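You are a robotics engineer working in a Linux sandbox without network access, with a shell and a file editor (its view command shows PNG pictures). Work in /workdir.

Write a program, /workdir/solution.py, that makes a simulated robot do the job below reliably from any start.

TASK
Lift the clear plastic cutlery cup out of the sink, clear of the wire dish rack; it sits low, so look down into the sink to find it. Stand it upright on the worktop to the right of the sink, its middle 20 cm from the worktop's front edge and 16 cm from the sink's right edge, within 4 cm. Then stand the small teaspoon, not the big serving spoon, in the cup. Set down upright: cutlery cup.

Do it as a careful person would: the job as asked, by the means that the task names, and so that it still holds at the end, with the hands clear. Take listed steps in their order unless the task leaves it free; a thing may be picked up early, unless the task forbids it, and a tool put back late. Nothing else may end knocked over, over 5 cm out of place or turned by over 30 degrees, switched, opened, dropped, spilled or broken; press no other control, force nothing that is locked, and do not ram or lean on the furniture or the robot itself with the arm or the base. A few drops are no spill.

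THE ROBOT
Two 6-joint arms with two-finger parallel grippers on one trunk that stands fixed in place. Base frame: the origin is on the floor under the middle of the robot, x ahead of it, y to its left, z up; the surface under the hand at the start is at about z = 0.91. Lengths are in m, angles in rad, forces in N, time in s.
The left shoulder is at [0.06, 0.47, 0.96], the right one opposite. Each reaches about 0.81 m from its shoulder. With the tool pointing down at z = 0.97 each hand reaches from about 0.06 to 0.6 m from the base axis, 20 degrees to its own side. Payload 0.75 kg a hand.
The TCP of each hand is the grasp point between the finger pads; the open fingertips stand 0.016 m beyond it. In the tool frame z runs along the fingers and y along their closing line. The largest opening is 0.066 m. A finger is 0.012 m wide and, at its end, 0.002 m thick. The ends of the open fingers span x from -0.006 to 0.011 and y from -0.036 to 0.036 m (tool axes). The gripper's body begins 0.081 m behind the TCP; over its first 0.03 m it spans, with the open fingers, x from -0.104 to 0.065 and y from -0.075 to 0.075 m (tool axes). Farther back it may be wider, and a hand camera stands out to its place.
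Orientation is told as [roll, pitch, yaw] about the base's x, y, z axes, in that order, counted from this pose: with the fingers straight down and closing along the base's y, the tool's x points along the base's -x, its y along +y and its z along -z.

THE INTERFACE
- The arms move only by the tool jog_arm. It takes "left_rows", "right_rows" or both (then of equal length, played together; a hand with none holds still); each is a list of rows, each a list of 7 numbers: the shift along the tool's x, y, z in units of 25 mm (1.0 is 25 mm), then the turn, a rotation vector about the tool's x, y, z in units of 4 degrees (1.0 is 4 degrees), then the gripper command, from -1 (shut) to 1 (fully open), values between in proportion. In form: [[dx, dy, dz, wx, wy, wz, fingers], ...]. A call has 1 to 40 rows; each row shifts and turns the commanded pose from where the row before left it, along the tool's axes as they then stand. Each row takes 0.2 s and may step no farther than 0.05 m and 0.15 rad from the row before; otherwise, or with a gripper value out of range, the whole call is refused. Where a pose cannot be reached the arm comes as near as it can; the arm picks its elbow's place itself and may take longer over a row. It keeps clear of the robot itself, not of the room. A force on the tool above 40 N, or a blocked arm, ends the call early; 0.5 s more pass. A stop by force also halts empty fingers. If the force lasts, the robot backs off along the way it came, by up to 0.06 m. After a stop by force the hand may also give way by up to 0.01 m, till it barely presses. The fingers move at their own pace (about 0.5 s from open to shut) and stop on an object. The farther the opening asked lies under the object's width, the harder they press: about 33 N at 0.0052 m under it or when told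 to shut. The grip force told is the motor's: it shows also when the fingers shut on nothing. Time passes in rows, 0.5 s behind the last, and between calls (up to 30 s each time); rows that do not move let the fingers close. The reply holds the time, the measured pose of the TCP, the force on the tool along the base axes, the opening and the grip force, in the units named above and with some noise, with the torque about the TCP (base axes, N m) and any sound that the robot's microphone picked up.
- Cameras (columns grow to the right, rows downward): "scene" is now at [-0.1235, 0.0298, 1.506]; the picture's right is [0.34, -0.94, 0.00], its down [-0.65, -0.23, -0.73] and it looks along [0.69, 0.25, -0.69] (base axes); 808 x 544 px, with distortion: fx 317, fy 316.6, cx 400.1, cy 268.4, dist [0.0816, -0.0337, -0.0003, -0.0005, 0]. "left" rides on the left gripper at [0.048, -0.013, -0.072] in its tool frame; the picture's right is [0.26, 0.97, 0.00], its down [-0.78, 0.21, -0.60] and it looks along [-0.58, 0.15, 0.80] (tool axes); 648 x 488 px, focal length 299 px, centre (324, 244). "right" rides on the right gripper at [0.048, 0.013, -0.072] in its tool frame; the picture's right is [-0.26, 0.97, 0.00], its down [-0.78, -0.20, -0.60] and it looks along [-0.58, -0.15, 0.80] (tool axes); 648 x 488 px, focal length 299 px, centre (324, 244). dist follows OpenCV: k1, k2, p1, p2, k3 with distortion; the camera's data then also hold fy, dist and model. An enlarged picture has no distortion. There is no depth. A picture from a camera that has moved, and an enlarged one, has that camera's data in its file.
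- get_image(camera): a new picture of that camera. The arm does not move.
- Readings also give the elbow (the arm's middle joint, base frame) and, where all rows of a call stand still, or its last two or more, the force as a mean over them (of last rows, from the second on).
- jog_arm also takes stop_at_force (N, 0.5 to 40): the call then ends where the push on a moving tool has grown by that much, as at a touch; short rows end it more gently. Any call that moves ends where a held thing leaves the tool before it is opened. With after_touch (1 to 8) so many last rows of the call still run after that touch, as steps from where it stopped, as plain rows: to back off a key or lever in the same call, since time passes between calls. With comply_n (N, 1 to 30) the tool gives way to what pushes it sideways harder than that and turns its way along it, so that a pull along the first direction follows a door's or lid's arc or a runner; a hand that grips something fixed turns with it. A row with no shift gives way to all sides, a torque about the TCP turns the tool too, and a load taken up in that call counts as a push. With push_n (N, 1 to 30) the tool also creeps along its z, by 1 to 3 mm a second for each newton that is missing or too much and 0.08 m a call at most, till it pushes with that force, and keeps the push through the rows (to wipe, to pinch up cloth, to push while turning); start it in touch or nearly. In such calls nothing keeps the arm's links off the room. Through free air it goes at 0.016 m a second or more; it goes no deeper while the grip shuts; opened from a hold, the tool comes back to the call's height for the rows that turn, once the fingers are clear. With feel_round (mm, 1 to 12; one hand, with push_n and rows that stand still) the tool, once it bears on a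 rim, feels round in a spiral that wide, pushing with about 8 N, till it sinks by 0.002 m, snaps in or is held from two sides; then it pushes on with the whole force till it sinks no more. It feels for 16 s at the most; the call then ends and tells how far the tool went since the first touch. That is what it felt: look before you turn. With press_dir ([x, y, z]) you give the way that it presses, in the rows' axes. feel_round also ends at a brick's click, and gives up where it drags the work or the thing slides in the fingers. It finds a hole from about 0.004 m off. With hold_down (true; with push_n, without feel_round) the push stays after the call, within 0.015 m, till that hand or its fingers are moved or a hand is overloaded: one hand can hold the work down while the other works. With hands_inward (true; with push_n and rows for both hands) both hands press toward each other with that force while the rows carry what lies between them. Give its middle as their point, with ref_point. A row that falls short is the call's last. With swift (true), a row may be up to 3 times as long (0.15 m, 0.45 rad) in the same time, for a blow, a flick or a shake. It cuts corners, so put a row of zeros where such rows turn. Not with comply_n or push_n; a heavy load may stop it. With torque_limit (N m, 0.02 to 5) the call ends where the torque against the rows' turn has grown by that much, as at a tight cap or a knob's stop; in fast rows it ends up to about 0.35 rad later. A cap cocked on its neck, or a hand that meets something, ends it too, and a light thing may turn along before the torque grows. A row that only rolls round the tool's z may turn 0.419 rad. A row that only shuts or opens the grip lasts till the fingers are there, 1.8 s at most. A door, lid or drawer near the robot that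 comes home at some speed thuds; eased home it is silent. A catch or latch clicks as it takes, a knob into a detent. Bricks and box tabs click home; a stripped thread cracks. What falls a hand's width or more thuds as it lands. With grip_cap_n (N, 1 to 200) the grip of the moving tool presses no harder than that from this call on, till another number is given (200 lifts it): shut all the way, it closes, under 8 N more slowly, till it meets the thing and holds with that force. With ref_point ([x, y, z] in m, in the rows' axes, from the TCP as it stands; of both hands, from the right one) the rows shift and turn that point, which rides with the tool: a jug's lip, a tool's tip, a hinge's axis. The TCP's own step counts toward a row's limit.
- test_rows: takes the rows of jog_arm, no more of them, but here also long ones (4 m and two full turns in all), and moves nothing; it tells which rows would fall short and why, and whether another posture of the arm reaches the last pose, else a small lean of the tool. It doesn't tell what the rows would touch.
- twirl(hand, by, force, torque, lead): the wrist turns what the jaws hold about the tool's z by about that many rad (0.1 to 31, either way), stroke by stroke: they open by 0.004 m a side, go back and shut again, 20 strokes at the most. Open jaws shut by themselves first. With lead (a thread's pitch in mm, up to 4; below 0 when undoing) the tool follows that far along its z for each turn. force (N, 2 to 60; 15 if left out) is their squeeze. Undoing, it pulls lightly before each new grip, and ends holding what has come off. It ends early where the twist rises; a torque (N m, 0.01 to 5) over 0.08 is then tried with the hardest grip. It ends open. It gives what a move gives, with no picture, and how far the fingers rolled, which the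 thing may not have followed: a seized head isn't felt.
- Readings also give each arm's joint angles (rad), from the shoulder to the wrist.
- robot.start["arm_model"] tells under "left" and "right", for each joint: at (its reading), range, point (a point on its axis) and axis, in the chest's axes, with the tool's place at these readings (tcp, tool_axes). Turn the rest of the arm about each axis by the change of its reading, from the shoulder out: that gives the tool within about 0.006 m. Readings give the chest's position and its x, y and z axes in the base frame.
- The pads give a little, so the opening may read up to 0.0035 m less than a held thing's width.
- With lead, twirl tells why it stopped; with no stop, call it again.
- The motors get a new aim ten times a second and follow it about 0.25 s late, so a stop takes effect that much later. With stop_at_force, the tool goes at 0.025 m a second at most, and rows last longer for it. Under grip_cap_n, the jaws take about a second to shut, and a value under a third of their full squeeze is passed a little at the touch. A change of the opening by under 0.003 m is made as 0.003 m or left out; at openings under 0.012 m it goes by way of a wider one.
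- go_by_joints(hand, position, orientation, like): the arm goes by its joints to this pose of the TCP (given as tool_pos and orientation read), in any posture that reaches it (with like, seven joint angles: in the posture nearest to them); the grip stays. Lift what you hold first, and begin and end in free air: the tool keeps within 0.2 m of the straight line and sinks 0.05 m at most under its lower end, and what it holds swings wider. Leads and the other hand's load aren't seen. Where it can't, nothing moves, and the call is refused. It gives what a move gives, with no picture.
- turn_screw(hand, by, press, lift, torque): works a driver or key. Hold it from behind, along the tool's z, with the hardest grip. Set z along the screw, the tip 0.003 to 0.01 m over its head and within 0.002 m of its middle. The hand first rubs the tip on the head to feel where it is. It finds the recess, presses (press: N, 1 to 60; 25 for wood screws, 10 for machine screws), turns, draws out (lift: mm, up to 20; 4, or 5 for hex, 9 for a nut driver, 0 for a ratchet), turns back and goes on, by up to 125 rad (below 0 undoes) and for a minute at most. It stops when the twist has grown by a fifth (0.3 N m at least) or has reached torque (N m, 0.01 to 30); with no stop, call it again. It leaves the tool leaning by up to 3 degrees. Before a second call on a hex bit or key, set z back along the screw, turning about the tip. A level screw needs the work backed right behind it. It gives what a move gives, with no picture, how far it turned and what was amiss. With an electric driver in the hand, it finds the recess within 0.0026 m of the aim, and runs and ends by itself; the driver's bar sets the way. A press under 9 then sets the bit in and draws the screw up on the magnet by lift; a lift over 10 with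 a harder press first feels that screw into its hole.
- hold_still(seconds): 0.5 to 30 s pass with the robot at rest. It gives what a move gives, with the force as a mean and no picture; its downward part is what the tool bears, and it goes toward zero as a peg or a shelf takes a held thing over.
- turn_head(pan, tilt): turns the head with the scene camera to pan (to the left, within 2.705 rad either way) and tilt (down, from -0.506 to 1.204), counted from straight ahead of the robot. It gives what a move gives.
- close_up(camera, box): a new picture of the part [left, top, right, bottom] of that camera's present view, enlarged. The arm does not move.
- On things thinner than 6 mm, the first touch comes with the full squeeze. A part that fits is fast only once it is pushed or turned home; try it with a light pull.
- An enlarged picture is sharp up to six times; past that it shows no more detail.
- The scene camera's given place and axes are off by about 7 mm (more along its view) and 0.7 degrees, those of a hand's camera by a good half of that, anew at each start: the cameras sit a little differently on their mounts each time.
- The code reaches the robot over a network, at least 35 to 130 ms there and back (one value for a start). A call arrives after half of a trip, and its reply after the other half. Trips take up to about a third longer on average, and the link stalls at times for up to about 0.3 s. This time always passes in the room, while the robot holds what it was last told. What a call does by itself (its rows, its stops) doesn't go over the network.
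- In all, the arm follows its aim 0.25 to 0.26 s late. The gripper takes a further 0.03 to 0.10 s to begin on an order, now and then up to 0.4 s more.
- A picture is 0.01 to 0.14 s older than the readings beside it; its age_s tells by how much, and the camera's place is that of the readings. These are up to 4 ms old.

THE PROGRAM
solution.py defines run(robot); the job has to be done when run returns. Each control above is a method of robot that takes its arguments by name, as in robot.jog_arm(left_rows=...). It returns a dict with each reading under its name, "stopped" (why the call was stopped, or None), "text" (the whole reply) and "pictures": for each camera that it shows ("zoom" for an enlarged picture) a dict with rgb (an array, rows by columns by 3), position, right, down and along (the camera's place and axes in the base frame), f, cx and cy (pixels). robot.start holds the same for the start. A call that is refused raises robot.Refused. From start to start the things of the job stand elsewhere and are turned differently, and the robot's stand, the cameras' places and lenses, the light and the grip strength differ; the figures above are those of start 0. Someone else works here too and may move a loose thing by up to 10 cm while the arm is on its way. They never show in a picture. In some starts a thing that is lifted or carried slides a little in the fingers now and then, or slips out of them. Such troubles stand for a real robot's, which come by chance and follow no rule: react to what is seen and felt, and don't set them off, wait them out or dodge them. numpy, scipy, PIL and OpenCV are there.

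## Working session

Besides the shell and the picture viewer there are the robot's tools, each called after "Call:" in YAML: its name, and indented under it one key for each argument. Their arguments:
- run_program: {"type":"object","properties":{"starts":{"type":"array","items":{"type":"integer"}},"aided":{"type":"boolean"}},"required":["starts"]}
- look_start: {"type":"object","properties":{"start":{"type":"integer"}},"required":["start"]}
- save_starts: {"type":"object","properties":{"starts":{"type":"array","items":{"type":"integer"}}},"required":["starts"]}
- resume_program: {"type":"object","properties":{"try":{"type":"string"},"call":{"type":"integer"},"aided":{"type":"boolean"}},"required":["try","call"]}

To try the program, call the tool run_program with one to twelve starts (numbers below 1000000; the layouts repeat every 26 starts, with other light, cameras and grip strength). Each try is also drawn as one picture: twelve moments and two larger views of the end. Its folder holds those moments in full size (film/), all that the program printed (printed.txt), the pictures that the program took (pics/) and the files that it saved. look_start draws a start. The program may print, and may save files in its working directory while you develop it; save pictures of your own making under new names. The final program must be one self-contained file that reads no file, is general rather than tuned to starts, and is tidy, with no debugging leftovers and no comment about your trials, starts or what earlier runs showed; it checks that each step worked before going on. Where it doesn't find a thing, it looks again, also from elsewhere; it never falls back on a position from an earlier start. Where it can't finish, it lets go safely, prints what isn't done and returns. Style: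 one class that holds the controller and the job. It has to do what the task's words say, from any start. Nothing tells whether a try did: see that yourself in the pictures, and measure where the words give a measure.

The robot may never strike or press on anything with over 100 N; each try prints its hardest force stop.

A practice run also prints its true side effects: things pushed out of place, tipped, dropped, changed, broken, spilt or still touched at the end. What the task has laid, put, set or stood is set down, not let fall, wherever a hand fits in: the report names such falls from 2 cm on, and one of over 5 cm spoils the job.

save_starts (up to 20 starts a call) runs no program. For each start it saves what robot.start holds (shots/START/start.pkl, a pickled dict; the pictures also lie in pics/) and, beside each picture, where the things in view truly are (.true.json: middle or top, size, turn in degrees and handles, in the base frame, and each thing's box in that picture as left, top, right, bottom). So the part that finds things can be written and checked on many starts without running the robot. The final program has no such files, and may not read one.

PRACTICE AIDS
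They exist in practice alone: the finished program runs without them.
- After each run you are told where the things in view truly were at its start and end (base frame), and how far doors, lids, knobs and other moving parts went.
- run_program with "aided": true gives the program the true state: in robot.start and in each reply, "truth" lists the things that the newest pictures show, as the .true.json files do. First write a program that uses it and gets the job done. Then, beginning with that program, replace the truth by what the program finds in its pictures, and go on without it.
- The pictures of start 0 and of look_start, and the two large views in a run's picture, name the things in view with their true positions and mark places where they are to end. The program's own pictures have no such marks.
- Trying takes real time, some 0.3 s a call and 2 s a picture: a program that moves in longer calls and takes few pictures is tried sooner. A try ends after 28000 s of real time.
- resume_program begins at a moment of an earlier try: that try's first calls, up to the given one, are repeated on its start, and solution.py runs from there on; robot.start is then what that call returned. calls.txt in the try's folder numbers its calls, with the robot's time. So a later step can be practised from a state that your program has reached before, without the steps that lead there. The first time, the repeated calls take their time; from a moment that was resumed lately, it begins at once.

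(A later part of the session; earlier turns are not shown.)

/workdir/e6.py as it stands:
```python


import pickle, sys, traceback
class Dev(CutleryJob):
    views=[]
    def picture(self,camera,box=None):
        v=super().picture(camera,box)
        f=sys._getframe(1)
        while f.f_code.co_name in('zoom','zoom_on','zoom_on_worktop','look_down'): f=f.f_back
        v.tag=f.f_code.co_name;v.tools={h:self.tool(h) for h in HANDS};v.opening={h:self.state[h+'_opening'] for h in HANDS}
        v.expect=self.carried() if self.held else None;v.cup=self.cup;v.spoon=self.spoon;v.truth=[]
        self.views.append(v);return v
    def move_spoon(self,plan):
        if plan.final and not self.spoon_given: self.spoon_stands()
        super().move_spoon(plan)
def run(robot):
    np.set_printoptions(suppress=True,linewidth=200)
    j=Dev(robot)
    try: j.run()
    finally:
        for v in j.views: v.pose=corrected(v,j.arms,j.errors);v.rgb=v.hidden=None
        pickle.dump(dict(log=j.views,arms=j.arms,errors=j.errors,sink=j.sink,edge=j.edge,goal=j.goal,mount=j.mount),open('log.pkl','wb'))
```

```bash
cd /workdir && wc -l src/*.py e6.py && cat src/10_geometry.py src/20_camera.py
```

```text
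  196 src/10_geometry.py
  225 src/20_camera.py
  182 src/30_shapes.py
   63 src/40_grasps.py
  355 src/50_control.py
  308 src/60_job.py
   22 e6.py
 1351 total
"""Take the cutlery cup out of the sink, stand it on the worktop and stand the teaspoon in it.

Poses are 4 x 4 matrices in the base frame; most helpers also take whole arrays of them.
"""
import itertools
from types import SimpleNamespace as Record

import cv2
import numpy as np
from scipy import ndimage
from scipy.optimize import least_squares
from scipy.spatial.transform import Rotation

HANDS = ("left", "right")
X, Y, Z = np.eye(3)

# The job: worktop height, and the cup's place from the front edge and from the sink.
TOP = 0.91
FROM_EDGE, FROM_SINK = 0.20, 0.16
CLUTTER = 0.50  # tall and transparent things stand farther back than this from the edge

# The arms.
TOOL_DOWN = np.diag([-1.0, 1.0, -1.0])
JOINTS = [0, 1, 3, 4, 5, 6]
SAG = np.radians([0.0, 1.2, 0.35, 0.0, 0.0, 0.0])
FRICTION = np.radians([0.17, 0.95, 0.38, 0.15, 0.28, 0.18])
EASY_RANGE = np.array([[-2.0, 2.0], [-1.3, 1.2], [0.65, 2.7], [-2.6, 2.6], [0.2, 2.16], [-3.0, 3.0]])
OPEN, SHUT = 0.066, 0.0
FINGERTIP = np.array([0.0037, 0.0, 0.016])
TIP_CORNERS = np.array([[x, y, 0.016] for y in (-0.033, 0.033) for x in (0.0085, -0.001)])
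FINGERS = np.array([[0.003 + i * x, j * y, z] for x, y, z in ((0.005, 0.021, 0.016), (0.011, 0.034, -0.02),
                    (0.017, 0.048, -0.05)) for i in (-1, 1) for j in (-1, 0, 1)])
BODY = np.array([[x, y, z] for x in (-0.106, -0.05, 0.01, 0.067) for y in (-0.077, -0.026, 0.026, 0.077)
                 for z in (-0.08, -0.125)] + [[0.06, y, -0.062] for y in (-0.03, 0.03)])

# The cup, from the middle of its foot: the hook is on its -y side.
CUP_HEIGHT, CUP_FLOOR, CUP_TAPER = 0.108, 0.006, np.radians(8)

# The teaspoon, from the worktop under its middle: the bowl is toward +x.
SPOON_HALF = 0.07
SPOON_TIP = np.array([SPOON_HALF, 0, 0.009])


# ---------------------------------------------------------------- geometry

def require(condition, trouble):
    if not condition:
        raise RuntimeError(trouble)


def norm(v):
    return np.linalg.norm(v, axis=-1)


def unit(v):
    return v / np.maximum(norm(v), 1e-12)[..., None]


def apply(R, v):
    return np.einsum("...ij,...j->...i", R, v)


def transposed(R):
    return np.swapaxes(R, -1, -2)


def turn(axis, angle):
    """Rotation matrices about a unit axis, for any array of angles."""
    K = np.cross(np.eye(3), axis)
    angle = np.asarray(angle, float)[..., None, None]
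    return np.eye(3) + np.sin(angle) * K + (1 - np.cos(angle)) * (K @ K)


def from_rotvec(v):
    return Rotation.from_rotvec(v).as_matrix()


def to_rotvec(R):
    return Rotation.from_matrix(R).as_rotvec()


def heading(v):
    return np.arctan2(v[..., 1], v[..., 0])


def frame(R, p):
    T = np.zeros(np.broadcast_shapes(np.shape(R)[:-2], np.shape(p)[:-1]) + (4, 4))
    T[..., :3, :3], T[..., :3, 3], T[..., 3, 3] = R, p, 1
    return T


def origin(T):
    return T[..., :3, 3]


def axes(T):
    return T[..., :3, :3]


def inverted(T):
    return frame(transposed(axes(T)), -apply(transposed(axes(T)), origin(T)))


def placed(T, points):
    """Points given in the frame T, as the base sees them."""
    return points @ transposed(axes(T)) + (origin(T)[..., None, :] if T.ndim > 2 else origin(T))


def shifted(T, shift):
    return frame(axes(T), origin(T) + shift)


def levelled(T, height):
    """The upright pose with the same place and heading, at the given height."""
    return frame(turn(Z, heading(axes(T)[:, 0])), [*origin(T)[:2], height])


def backed(T, distance):
    """A tool pose drawn back along its fingers."""
    return shifted(T, -distance * axes(T)[..., 2])


def nudged(T, change):
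    """A pose shifted and turned a little in its own axes."""
    return T @ frame(from_rotvec(change[..., 3:]), change[..., :3])


def difference(start, end):
    """Shift and rotation vector from one pose to another, in the first one's axes."""
    step = inverted(start) @ end
    return np.concatenate([origin(step), to_rotvec(axes(step))], -1)


def between(start, end, shares):
    """Poses at the given shares of the straight way from one pose to another."""
    return nudged(start, np.asarray(shares)[:, None] * difference(start, end))


def eased(count):
    """Shares of a way for rows that start and end gently."""
    speed = np.minimum(np.minimum(np.arange(count), np.arange(count)[::-1]) + 1, 3)
    return np.cumsum(speed) / speed.sum()


# -------------------------------------------------------------- kinematics

def read_arm(model, chest):
    """Shoulder, link lengths and joint senses of one arm."""
    points, at = np.array(model["point"]) + chest, model["at"]
    upper = points[3] - points[1]
    lean = np.arctan2(np.cross(Z, upper) @ model["axis"][1], upper[2])
    return Record(shoulder=points[1], sense=np.sign(model["axis"][0][2]), upper=norm(upper),
                  crank=lean - at[1], fore=norm(points[5] - points[3]),
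                  hand=norm(np.array(model["tcp"]) + chest - points[5]))


def elbow_of(arm, q):
    return arm.shoulder + arm.upper * (turn(Z, arm.sense * q[..., 0]) @ turn(Y, q[..., 1] + arm.crank))[..., 2]


def forward(arm, q):
    """Tool pose at the joint angles q."""
    fore = turn(Z, arm.sense * q[..., 0]) @ turn(Y, q[..., 1] + q[..., 2])
    R = fore @ turn(Z, arm.sense * q[..., 3]) @ turn(Y, q[..., 4]) @ turn(Z, arm.sense * q[..., 5])
    return frame(R, elbow_of(arm, q) + arm.fore * fore[..., 2] + arm.hand * R[..., 2])


def inverse(arm, T):
    """Joint angles for a tool pose, with the elbow up; NaN out of reach."""
    w = origin(backed(T, arm.hand)) - arm.shoulder
    d = norm(w)
    with np.errstate(invalid="ignore"):
        lift = np.arccos((arm.upper ** 2 + d ** 2 - arm.fore ** 2) / (2 * arm.upper * d))
        drop = np.arccos((arm.fore ** 2 + d ** 2 - arm.upper ** 2) / (2 * arm.fore * d))
    slope = np.arccos(w[..., 2] / d)
    shoulder = slope - lift - arm.crank
    W = transposed(turn(Z, heading(w)) @ turn(Y, slope + drop)) @ axes(T)
    roll = heading(W[..., 2])
    V = turn(Z, -roll) @ W
    return np.stack([arm.sense * heading(w), shoulder, slope + drop - shoulder, arm.sense * roll,
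                     np.arctan2(V[..., 0, 2], V[..., 2, 2]),
                     arm.sense * np.arctan2(V[..., 1, 0], V[..., 1, 1])], -1)


def slack(q):
    """Least angle that the joints have left before a limit, full stretch or a straight wrist."""
    return np.nan_to_num(np.minimum(q - EASY_RANGE[:, 0], EASY_RANGE[:, 1] - q).min(-1), nan=-1.0)


def gap(beside, above):
    """Signed distance to an upright prism, from the distances beside it and above it."""
    return np.where((beside > 0) & (above > 0), np.hypot(beside, above), np.maximum(beside, above))


def log(*words):
    print(*words, file=open("log.txt", "a"))


# ----------------------------------------------------------------- cameras

def make_view(picture, camera, q):
    """A picture with its camera's pose as told; calibration corrects `pose` later."""
    R = from_rotvec(to_rotvec(np.array([picture["right"], picture["down"], picture["along"]]).T))
    told = frame(R, np.array(picture["position"], float))
    return Record(camera=camera, q=q, rgb=np.asarray(picture["rgb"]), dist=picture.get("dist"),
                  f=np.array([picture["f"], picture.get("fy") or picture["f"]]),
                  centre=np.array([picture["cx"], picture["cy"]]) - 0.5, told=told, pose=told)


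def project(view, points):
    """Pixels of base-frame points."""
    local = (points - origin(view.pose)) @ axes(view.pose)
    n = local[..., :2] / np.maximum(local[..., 2:], 1e-4)
    if view.dist is not None:
        r2 = np.minimum((n ** 2).sum(-1, keepdims=True), 2.6)
        n = n * (1 + r2 * (view.dist[0] + r2 * (view.dist[1] + r2 * view.dist[4])))
    return n * view.f + view.centre


def in_picture(view, pixels, border=1):
    return ((pixels >= border) & (pixels <= np.array(view.rgb.shape[1::-1]) - 1 - border)).all(-1)


def sample(image, pixels):
    """Bilinear image values at an array of pixels."""
    flat = np.clip(pixels, -1e4, 1e4).reshape(-1, 2).astype(np.float32)
    padded = np.pad(flat, ((0, -len(flat) % 1024), (0, 0))).reshape(-1, 1024, 2)
    values = cv2.remap(image, padded, None, cv2.INTER_LINEAR, borderMode=cv2.BORDER_REPLICATE)
    return values.reshape(-1, *image.shape[2:])[:len(flat)].reshape(pixels.shape[:-1] + image.shape[2:])


def plane_grid(T, low, high, step):
    """Points of a rectangle that spans low..high along the first two axes of the frame T."""
    a, b = np.meshgrid(np.arange(low[0], high[0], step), np.arange(low[1], high[1], step), indexing="ij")
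    return placed(T, np.stack([a, b, 0 * a], -1))


def rectify(view, grid):
    """The picture as seen on a grid of points, and which of them it covers."""
    pixels = project(view, grid)
    return sample(view.rgb, pixels).astype(np.float32), in_picture(view, pixels)


def on_plane(eye, rays, height):
    return eye + rays * ((height - eye[..., 2:]) / rays[..., 2:])


def blur(image, sigma):
    return cv2.GaussianBlur(image, (0, 0), sigma)


def masked_blur(image, mask, sigma):
    weight = mask.astype(np.float32).reshape(mask.shape + (1,) * (image.ndim - 2))
    return blur(image * weight, sigma) / (blur(weight, sigma).reshape(weight.shape) + 1e-6)


# ------------------------------------------------------------- the worktop

def find_sink_corner(view):
    """Frame at the sink's front right corner: bright worktop outside, dark basin inside."""
    step, length, band = 0.005, 56, 8
    kernel = np.zeros((length + band, length + band), np.float32)
    kernel[:band, band:] = kernel[band:, :band] = 1
    kernel[band:2 * band, band:] = kernel[band:, band:2 * band] = -1
    best, corner = 0.6, None
    for yaw in np.radians(np.arange(-15, 16, 2.5)):
        grid = plane_grid(frame(turn(Z, yaw), TOP * Z), (0.15, -0.6), (1.0, 1.0), step)
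        colour, seen = rectify(view, grid)
        score = cv2.matchTemplate(colour.mean(-1), kernel, cv2.TM_CCOEFF_NORMED, mask=np.abs(kernel))
        contrast = cv2.matchTemplate(colour.mean(-1), kernel, cv2.TM_CCORR) / (kernel > 0).sum()
        score = np.where((contrast > 25) & seen[band:1 - length, band:1 - length], np.nan_to_num(score), 0)
        i, j = np.unravel_index(score.argmax(), score.shape)
        if score[i, j] > best:
            best, corner = score[i, j], frame(turn(Z, yaw), grid[i + band, j + band])
    return corner


def find_border(view, start, along, bright, span, reach):
    """A point on a straight border whose bright side lies toward `bright`, and its direction."""
    plane = frame(np.array([along, bright, Z]).T, start)
    grid = plane_grid(plane, (span[0], reach[0]), (span[1], reach[1]), 0.001)
    colour, seen = rectify(view, grid)
    grey = cv2.GaussianBlur(colour.mean(-1), (0, 0), sigmaX=1.0, sigmaY=3.0)
    inside = ndimage.minimum_filter1d(grey, 24, axis=1)
    rise = np.zeros_like(grey)
    rise[:, 2:-15] = np.minimum(grey[:, 4:-13], inside[:, 17:]) - grey[:, :-17]
    rise *= ndimage.minimum_filter1d(seen, 30, axis=1)
    rows = np.arange(0, len(grid), 4)
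    rows = rows[rise[rows].max(1) > 20]
    if len(rows) < 12:
        return None
    points = grid[rows, rise[rows].argmax(1)]
    pairs = np.random.default_rng(0).integers(len(points), size=(300, 2))
    ways = unit(points[pairs[:, 0]] - points[pairs[:, 1]])
    close = norm(np.cross(points - points[pairs[:, :1]], ways[:, None])) < 0.002
    close &= (np.abs(ways @ along) > 0.997)[:, None]
    chosen = points[close[close.sum(1).argmax()]]
    if len(chosen) < 12:
        return None
    way = np.linalg.svd(chosen - chosen.mean(0))[2][0]
    return Record(point=chosen.mean(0), way=way * np.sign(way @ along), support=len(chosen))


def find_things(view, grid):
    """Cells of a 2 mm grid that differ from the worktop by more than its specks and shadows do."""
    colour, seen = rectify(view, grid)
    colour = cv2.medianBlur(colour.astype(np.uint8), 7).astype(np.float32) + 8
    plain = np.median(colour[seen], 0)
    shade = colour / plain
    tint = norm(shade / shade.mean(-1, keepdims=True) - 1)
    return ndimage.binary_opening(seen & ((tint > 0.17) | (shade.mean(-1) < 0.4)), np.ones((9, 9)))


# -------------------------------------------------------- self-calibration

def speckles(view, grid, allowed):
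    """Features of the worktop's pattern: their camera rays and descriptors."""
    colour, seen = rectify(view, grid)
    grey, eye = colour.mean(-1), origin(view.pose)
    fineness = norm(grid - eye) ** 1.5 / np.sqrt(eye[2] - TOP) / view.f[0]
    usable = seen & allowed & (fineness < 0.002)
    if usable.sum() < 3000:
        return None
    usable &= ndimage.minimum_filter(blur(grey, 2.0) > 0.55 * np.percentile(grey[usable], 80), 11)
    detail = masked_blur(grey, usable, 0.7) - masked_blur(grey, usable, 6.0)
    detail /= np.sqrt(masked_blur(detail ** 2, usable, 25.0)) + 0.7
    image = np.clip(128 + 32 * detail * usable, 0, 255).astype(np.uint8)
    sift = cv2.SIFT_create(2500)
    places = {(round(k.pt[0], 1), round(k.pt[1], 1)) for k in sift.detect(image, usable.astype(np.uint8))
              if k.size < 9}
    if len(places) < 20:
        return None
    keys, words = sift.compute(image, [cv2.KeyPoint(u, v, 5.0, 0) for u, v in sorted(places)])
    cells = np.array([k.pt for k in keys])
    points = grid[0, 0] + cells[:, 1:] * (grid[1, 0] - grid[0, 0]) + cells[:, :1] * (grid[0, 1] - grid[0, 0])
    return Record(places=points[:, :2].astype(np.float32), rays=unit((points - eye) @ axes(view.pose)),
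                  words=unit(words - words.mean(0)))


def match_speckles(a, b):
    """Rays of two views that meet the same specks of the worktop."""
    if a is None or b is None:
        return None
    alike = a.words @ b.words.T
    for axis in (0, 1):
        alike[np.abs(a.places[:, axis, None] - b.places[:, axis]) > 0.07] = -1
    j = alike.argmax(1)
    i = np.flatnonzero((alike.argmax(0)[j] == np.arange(len(j))) & (alike.max(1) > 0.62))
    if len(i) < 15:
        return None
    _, agree = cv2.findHomography(a.places[i], b.places[j[i]], cv2.RANSAC, 0.001, maxIters=4000)
    if agree is None or agree.sum() < 15:
        return None
    i = i[agree[:, 0] > 0]
    i = i[np.linspace(0, len(i) - 1, min(len(i), 30)).astype(int)]
    return a.rays[i], b.rays[j[i]]


def fingertip_corners(view):
    """Pixels of the four corners of the open fingertips, in the order of TIP_CORNERS."""
    grey = cv2.cvtColor(view.rgb, cv2.COLOR_RGB2GRAY)
    mirrored = view.camera == "left"
    grey = grey[:, ::-1] if mirrored else grey
    corners = []
    for (u0, u1, v0, v1), ways in (((150, 290, 160, 270), (-77, -10)), ((380, 520, 115, 225), (-132, 165))):
        patch = cv2.resize(grey[v0:v1, u0:u1], None, fx=3, fy=3, interpolation=cv2.INTER_CUBIC)
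        dark = cv2.threshold(patch, 0, 1, cv2.THRESH_BINARY_INV | cv2.THRESH_OTSU)[1]
        labels, _ = ndimage.label(dark)
        v, u = np.nonzero(labels == np.bincount(labels[dark > 0], minlength=1).argmax())
        for way in np.radians(ways):
            out = u * np.cos(way) + v * np.sin(way)
            tip = out > out.max() - 1
            corners.append([(u[tip].mean() - 1) / 3 + u0, (v[tip].mean() - 1) / 3 + v0])
    corners = np.array(corners)
    if mirrored:
        corners = corners[[2, 3, 0, 1]] * [-1, 1] + [grey.shape[1] - 1, 0]
    return corners


def mount_shift(view, tool):
    """How far a hand camera sits off its told place, from the open fingertips; None if unclear."""
    seen, tips = fingertip_corners(view), placed(tool, TIP_CORNERS)
    fit = least_squares(lambda shift: (project(view, tips - axes(view.pose) @ shift) - seen).ravel(), np.zeros(3))
    return fit.x if np.abs(fit.fun).max() < 2.0 and norm(fit.x) < 0.016 else None


def corrected(view, arms, errors):
    """A camera's true pose, given its arm's six joint offsets and its six mounting errors."""
    error, pose = errors[view.camera], view.told
    if view.camera in arms:
        arm = arms[view.camera]
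        pose = forward(arm, view.q + error[:6]) @ inverted(forward(arm, view.q)) @ pose
    return nudged(pose, error[6:])


def solve_errors(views, matches, arms):
    """The errors of arms and cameras under which all views agree on the worktop's specks."""
    cameras = (*HANDS, "scene")
    mean = np.zeros((3, 12))
    spread = np.array([[*np.radians([2, 0.6, 0.6, 4, 1, 4]), *[0.004] * 3, *np.radians([0.4] * 3)]] * 2
                      + [[*[0] * 6, 0.007, 0.007, 0.01, *np.radians([0.7] * 3)]])
    play = np.array([*[0.0007] * 3, *np.radians([0.1] * 3)])
    for k, hand in enumerate(HANDS):
        shifts = [mount_shift(v, forward(arms[hand], v.q)) for v in views if v.camera == hand]
        shifts = [shift for shift in shifts if shift is not None]
        if shifts:
            mean[k, 6:9], spread[k, 6:9] = np.median(shifts, 0), 0.0007
    which = np.concatenate([np.tile(pair, (len(rays[0]), 1)) for pair, rays in matches.items()])
    rays = np.concatenate([np.stack(rays, 1) for rays in matches.values()])

    def errors_of(x):
        return dict(zip(cameras, mean + spread * x[:36].reshape(3, 12)))

    def residuals(x):
        errors = errors_of(x)
        poses = nudged(np.array([corrected(v, arms, errors) for v in views]), play * x[36:].reshape(-1, 6))[which]
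        spots = on_plane(origin(poses), apply(axes(poses), rays), TOP)
        apart = (spots[:, 0, :2] - spots[:, 1, :2]) / (0.002 * norm(norm(spots - origin(poses))))[:, None]
        return np.r_[x, (apart / (1 + apart ** 2 / 4) ** 0.25).ravel()]

    return errors_of(least_squares(residuals, np.zeros(36 + 6 * len(views)), max_nfev=10).x)
```

```bash
cd /workdir && cat src/30_shapes.py src/40_grasps.py
```

```text
# ------------------------------------------------- finding things by edges

def rounded(corners, radii):
    """Outline of a counter-clockwise polygon with rounded corners."""
    corners, points = np.array(corners), []
    for before, corner, after, radius in zip(np.roll(corners, 1, 0), corners, np.roll(corners, -1, 0), radii):
        a, b = unit(corner - before), unit(after - corner)
        bend = np.arccos(a @ b)
        middle = corner + radius / np.cos(bend / 2) * unit(b - a)
        angles = heading(a) - np.pi / 2 + np.linspace(0, bend, 9)
        points += list(middle + radius * np.stack([np.cos(angles), np.sin(angles)], -1))
    return np.array(points + points[:1])


def outline(*lines):
    """Points, directions and weights from (polyline, heights, spacing, weight as an edge, weight as dark)."""
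    points, ways, weights = [], [], []
    for line, height, spacing, *weight in lines:
        line = np.column_stack([line, np.broadcast_to(height, len(line))])
        length = np.r_[0, np.cumsum(norm(np.diff(line, axis=0)))]
        marks = np.linspace(0, length[-1], round(length[-1] / spacing) + 1)
        ends = np.stack([np.interp(marks, length, values) for values in line.T], -1)
        points += list((ends[1:] + ends[:-1]) / 2)
        ways += list(unit(np.diff(ends, axis=0)))
        weights += [weight] * (len(ends) - 1)
    edges, shades = np.array(weights).T
    return Record(points=np.array(points), ways=np.array(ways), edges=edges, shades=shades)


def oval(middle, radii):
    angles = np.linspace(0, 2 * np.pi, 41)
    return middle + np.stack([np.cos(angles), np.sin(angles)], -1) * radii


def cup_shape():
    """Both edges of the rim, the hook, and the holes in the floor."""
    lines = []
    for inset in (0.0, 0.0029):
        far, near, side, cut = 0.047 - inset, 0.0545 - inset, 0.0487 - inset, 0.0737 - 1.41 * inset
        rim = rounded([(far, -side), (far, side), (-near, side), (-near, near - cut), (side - cut, -side)],
                      np.array([0.013, 0.013, 0.013, 0.028, 0.028]) - inset)
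        lines.append((rim, CUP_HEIGHT, 0.004, 1.0, 0))
    hook = [(0.0165, -0.05), (0.0165, -0.067), (-0.0165, -0.067), (-0.0165, -0.05)]
    lines.append((hook, CUP_HEIGHT, 0.0033, 1.5, 0))
    for row, column in itertools.product(range(6), range(7)):
        if row + column > 1:
            lines.append((oval([0.0099 * (row - 2.5), 0.00795 * (column - 3)], 0.0022), CUP_FLOOR, 0.0035, 0.4, 0))
    shape = outline(*lines)
    shape.name, shape.level, shape.middle = "cutlery cup", CUP_HEIGHT, CUP_HEIGHT / 2 * Z
    shape.lowest = np.array([[x, y, 0] for x in (-0.035, 0.035) for y in (-0.035, 0.035)])
    shape.ajar, shape.sure, shape.rocks = 0.036, 0.38, 1
    return shape


def spoon_shape():
    """Handle and bowl, darker than the worktop; a handle longer than a teaspoon's counts against it."""
    x = np.array([-0.069, -0.0675, -0.064, -0.055, -0.04, -0.015, 0.005, 0.016, 0.022])
    y = np.array([0.0, 0.0029, 0.0042, 0.0043, 0.0038, 0.0028, 0.0021, 0.0019, 0.0022])
    z = np.array([0.004, 0.0035, 0.003, 0.003, 0.0045, 0.0085, 0.012, 0.013, 0.0115])
    lines = [(oval([0.046, 0], np.array([0.0235, 0.0143]) + out), 0.0095, spacing, edge, dark)
             for out, spacing, edge, dark in ((0, 0.002, 1, 0), (-0.004, 0.004, 0, 2), (0.007, 0.0063, 0, -2))]
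    lines += [(np.stack([x, 0 * y], -1), z, 0.003, 0, 3), ([(-0.1, 0), (-0.076, 0)], 0.004, 0.003, 0, -2)]
    for side in (-1, 1):
        lines.append((np.stack([x, side * y], -1), z, 0.002, 1, 0))
        lines.append((np.stack([x, side * (y + 0.007)], -1), z, 0.006, 0, -2.5))
    shape = outline(*lines)
    shape.name, shape.level, shape.middle = "teaspoon", 0.008, 0.007 * Z
    shape.lowest = np.linspace(-SPOON_HALF, SPOON_HALF, 5)[:, None] * X
    shape.ajar, shape.sure, shape.rocks = 0.024, 0.8, 8
    return shape


def edge_field(colour):
    """Edge strength 0..1 as a vector at twice the edge's angle, and the darkness 0..1 of narrow things."""
    level = blur(np.log(colour.astype(np.float32) + 40), 0.9)
    across, down = (cv2.Sobel(level, -1, *order, scale=1 / 8) for order in ((1, 0), (0, 1)))
    field = np.stack([(down ** 2 - across ** 2).mean(-1), -2 * (across * down).mean(-1)], -1)
    strength = np.sqrt(norm(field))[..., None]
    dark = cv2.morphologyEx(level.mean(-1), cv2.MORPH_BLACKHAT, np.ones((61, 61), np.uint8))
    return np.dstack([field / (strength * (strength + 0.015) + 1e-9), np.minimum(dark / 0.5, 1)])


def doubled(ways):
    ways = unit(ways)
    return np.stack([ways[..., 0] ** 2 - ways[..., 1] ** 2, 2 * ways[..., 0] * ways[..., 1]], -1)


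def unhidden(view, pixels):
    return in_picture(view, pixels) & (sample(view.hidden, pixels) == 0)


def search(view, shape, base, low, high, keep=3):
    """Likely upright poses of a shape with its foot on a rectangle of the frame `base`."""
    step, reach = 0.0015, 70
    plane = shifted(base, shape.level * Z)
    grid = plane_grid(plane, np.array(low) - reach * step, np.array(high) + reach * step, step / 2)
    pixels = project(view, grid)
    field = edge_field(sample(view.rgb, pixels)) * cv2.erode(unhidden(view, pixels).astype(np.uint8), None)[..., None]
    field = blur(field, 2.0)[::2, ::2].copy()
    near = np.abs(shape.points[:, 2] - shape.level) < 0.02
    middle = frame(axes(base), grid.mean((0, 1)) - shape.level * Z)
    eye, found = origin(view.pose), []
    for R in turn(Z, np.radians(np.arange(0, 360, 4))):
        points = on_plane(eye, placed(middle, shape.points[near] @ R.T) - eye, plane[2, 3])
        cells = np.rint(placed(inverted(middle), points)[:, :2] / step).astype(int) + reach
        template = np.zeros((2 * reach + 1, 2 * reach + 1, 3), np.float32)
        values = np.column_stack([doubled((shape.ways @ R.T)[:, 1::-1]) * shape.edges[:, None], shape.shades])[near]
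        np.add.at(template, tuple(np.clip(cells, 0, 2 * reach).T), values)
        score = cv2.matchTemplate(field, template, cv2.TM_CCORR)
        i, j = np.unravel_index(score.argmax(), score.shape)
        found.append((score[i, j], base @ frame(R, [low[0] + i * step, low[1] + j * step, 0])))
    scores = np.array([score for score, _ in found])
    peaks = np.where(scores == ndimage.maximum_filter1d(scores, 5, mode="wrap"), scores, -np.inf)
    return [found[k][1] for k in np.argsort(-peaks)[:keep]]


def edge_maps(view, point):
    """A view's edge field at 0.5 mm a pixel around a point: sharp, soft and very soft."""
    scale = min(norm(point - origin(view.pose)) / view.f[0] / 0.0005, 1.5)
    image = cv2.resize(view.rgb, None, fx=scale, fy=scale,
                       interpolation=cv2.INTER_AREA if scale < 1 else cv2.INTER_CUBIC)
    clear = cv2.erode(cv2.resize(1 - view.hidden, image.shape[1::-1]), None, borderValue=0)[..., None]
    field = np.concatenate([edge_field(image) * clear, clear], -1).astype(np.float32)
    return Record(view=view, scale=scale, levels=[field, blur(field, 2.0), blur(field, 5.0)])


def edge_support(maps, shape, poses, level):
    """For each pose, the weight of its edges that the views bear out, and of those they can see."""
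    points, ahead = placed(poses, shape.points), placed(poses, shape.points + 0.001 * shape.ways)
    support = visible = 0
    for m in maps:
        pixels = project(m.view, points)
        values = sample(m.levels[level], (pixels + 0.5) * m.scale - 0.5)
        along = (values[..., :2] * doubled(project(m.view, ahead) - pixels)).sum(-1)
        support = support + along @ shape.edges + values[..., 2] @ shape.shades
        visible = visible + values[..., 3] @ shape.edges
    return support / shape.edges.sum(), visible / shape.edges.sum()


def fit(views, shape, guesses, spread, pivot=None):
    """The pose near one of the guesses whose edges the views bear out best.

    `spread` is how far it may be off along and about its own axes, taken about `pivot`.
    """
    maps = [edge_maps(view, placed(guesses[0], shape.level * Z)) for view in views]
    hinge = frame(np.eye(3), shape.middle if pivot is None else pivot)
    random, results = np.random.default_rng(0), []
    for guess in guesses:
        mean, scatter = np.zeros(6), np.eye(6)
        for level in (2, 2, 2, 1, 1, 1, 1, 0, 0, 0, 0):
            tries = random.multivariate_normal(mean, scatter, 300)
            support, visible = edge_support(maps, shape, nudged(guess @ hinge, tries * spread) @ inverted(hinge), level)
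            merit = support - 0.1 * visible - 0.003 * (tries ** 2).sum(1)
            best = tries[np.argsort(-merit)[:24]]
            scatter = 0.3 * scatter + 0.7 * (best - mean).T @ (best - mean) / len(best)
            mean = best.mean(0)
        pose = nudged(guess @ hinge, mean * spread) @ inverted(hinge)
        support, visible = (value[0] for value in edge_support(maps, shape, pose[None], 0))
        results.append(Record(pose=pose, support=support, visible=visible, quality=support / (visible + 0.03)))
    return max(results, key=lambda result: result.support - 0.1 * result.visible)


def arm_outlines(arm, q, opening):
    """Groups of points whose hulls cover the two fingers, the gripper's body and the links."""
    tool = forward(arm, q)
    finger = np.array([[0.0037 + i * x, opening / 2 + y, z] for x, out, z in (
        (0.007, 0.004, 0.018), (0.014, 0.024, -0.025), (0.024, 0.046, -0.045)) for i in (-1, 1) for y in (-0.001, out)])
    cube = np.array(list(itertools.product((-0.04, 0.04), repeat=3)))
    joints = [origin(backed(tool, 0.12)), origin(backed(tool, arm.hand)), elbow_of(arm, q), arm.shoulder]
    links = [np.concatenate([a + cube, b + cube]) for a, b in zip(joints, joints[1:])]
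    return [placed(tool, finger), placed(tool, finger * [1, -1, 1]), placed(tool, BODY), *links]


def covered(view, groups):
    """Mask of the pixels that the hulls of the groups of points cover."""
    mask = np.zeros(view.rgb.shape[:2], np.uint8)
    for points in groups:
        pixels = np.clip(project(view, points), -3e4, 3e4).astype(np.int32)
        cv2.fillConvexPoly(mask, cv2.convexHull(pixels), 1)
    return mask


# ------------------------------------------------------- grasps and places

def cup_grasps():
    """Pinches of the three walls without the hook, leaning within the wall's plane."""
    grasps, costs, walls = [], [], []
    for (wall, middle, out), lean, flip in itertools.product(((0, -0.003, 0.0465), (-90, 0.0, 0.045), (90, 0.014, 0.0525)),
                                                        np.radians(np.arange(-48, 49, 8)), (0, np.pi)):
        face = frame(turn(Z, np.radians(wall)), 0) @ frame(turn(X, -CUP_TAPER), [middle, out, CUP_HEIGHT])
        grasps.append(face @ frame(turn(Y, -lean) @ turn(Z, flip) @ TOOL_DOWN, [0.012 * np.sin(lean), 0, -0.02 * np.cos(lean)]))
        costs.append(0.3 * lean ** 2 + 8 * abs(middle))
        walls.append(wall)
    return Record(poses=np.array(grasps), costs=np.array(costs), walls=np.array(walls))


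def spoon_grasps():
    """Pinches across the handle with the fingertips on the worktop; only at the neck may they lean sideways."""
    grasps, costs, alongs = [], [], []
    for (along, height), lean, cant, flip in itertools.product(
            ((-0.04, 0.0045), (-0.02, 0.0078), (0.005, 0.012)), np.radians(np.arange(-45, 46, 15)),
            np.radians([0, -14, 14, -28, 28]), (0, np.pi)):
        if along > 0 or cant == 0:
            R = turn(X, cant) @ turn(Y, -lean) @ turn(Z, flip) @ TOOL_DOWN
            depth = (height - 0.005 * abs(np.sin(lean)) - 0.013 * abs(np.sin(cant))) / -R[2, 2]
            grasps.append(frame(R, [along, 0, height] + R @ (depth * Z - FINGERTIP)))
            costs.append(0.4 * lean ** 2 + 2.0 * abs(cant) + 5 * (0.005 - along))
            alongs.append(along)
    return Record(poses=np.array(grasps), costs=np.array(costs), alongs=np.array(alongs))


def upright(points, count):
    """Every one of the points with every one of so many headings."""
    headings = turn(Z, np.arange(count) * 2 * np.pi / count)
    return frame(headings, np.reshape(points, (-1, 1, 3))).reshape(-1, 4, 4)


def standing_in(cup):
    """Poses of the spoon with its bowl on the cup's floor and its back leaning toward the rim."""
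    return np.concatenate([cup @ upright(np.zeros(3), 24) @ frame(turn(Y, np.radians(90 - lean)), [-off, 0, CUP_FLOOR + 0.002])
                           @ frame(np.eye(3), -SPOON_TIP) for lean, off in ((15, 0.005), (7, 0.01))])


def entering(spoons):
    """The same with the bowl over the rim and the handle swung back toward the hand."""
    R = turn(Y, np.radians(20))
    return shifted(spoons @ frame(R, SPOON_TIP - R @ SPOON_TIP), (CUP_HEIGHT + 0.025) * Z)


def from_cup(points, cup):
    """Distance from the cup's walls and hook."""
    x, y, z = np.moveaxis(placed(inverted(cup), points), -1, 0)
    wall = np.maximum(np.abs(x + 0.004) - 0.05, np.abs(y) - 0.048) + CUP_TAPER * np.maximum(CUP_HEIGHT - z, 0)
    hook = np.max([np.abs(x) - 0.017, np.abs(y + 0.058) - 0.01, 0.08 - z], 0)
    return gap(np.minimum(np.abs(wall), hook), z - CUP_HEIGHT)


def from_spoon(points, spoon):
    """Distance from the middle line of a lying spoon."""
    if spoon is None:
        return np.ones(points.shape[:-1])
    x, y, _ = np.moveaxis(placed(inverted(spoon), points), -1, 0)
    return np.hypot(np.maximum(np.abs(x) - SPOON_HALF, 0), y)
```

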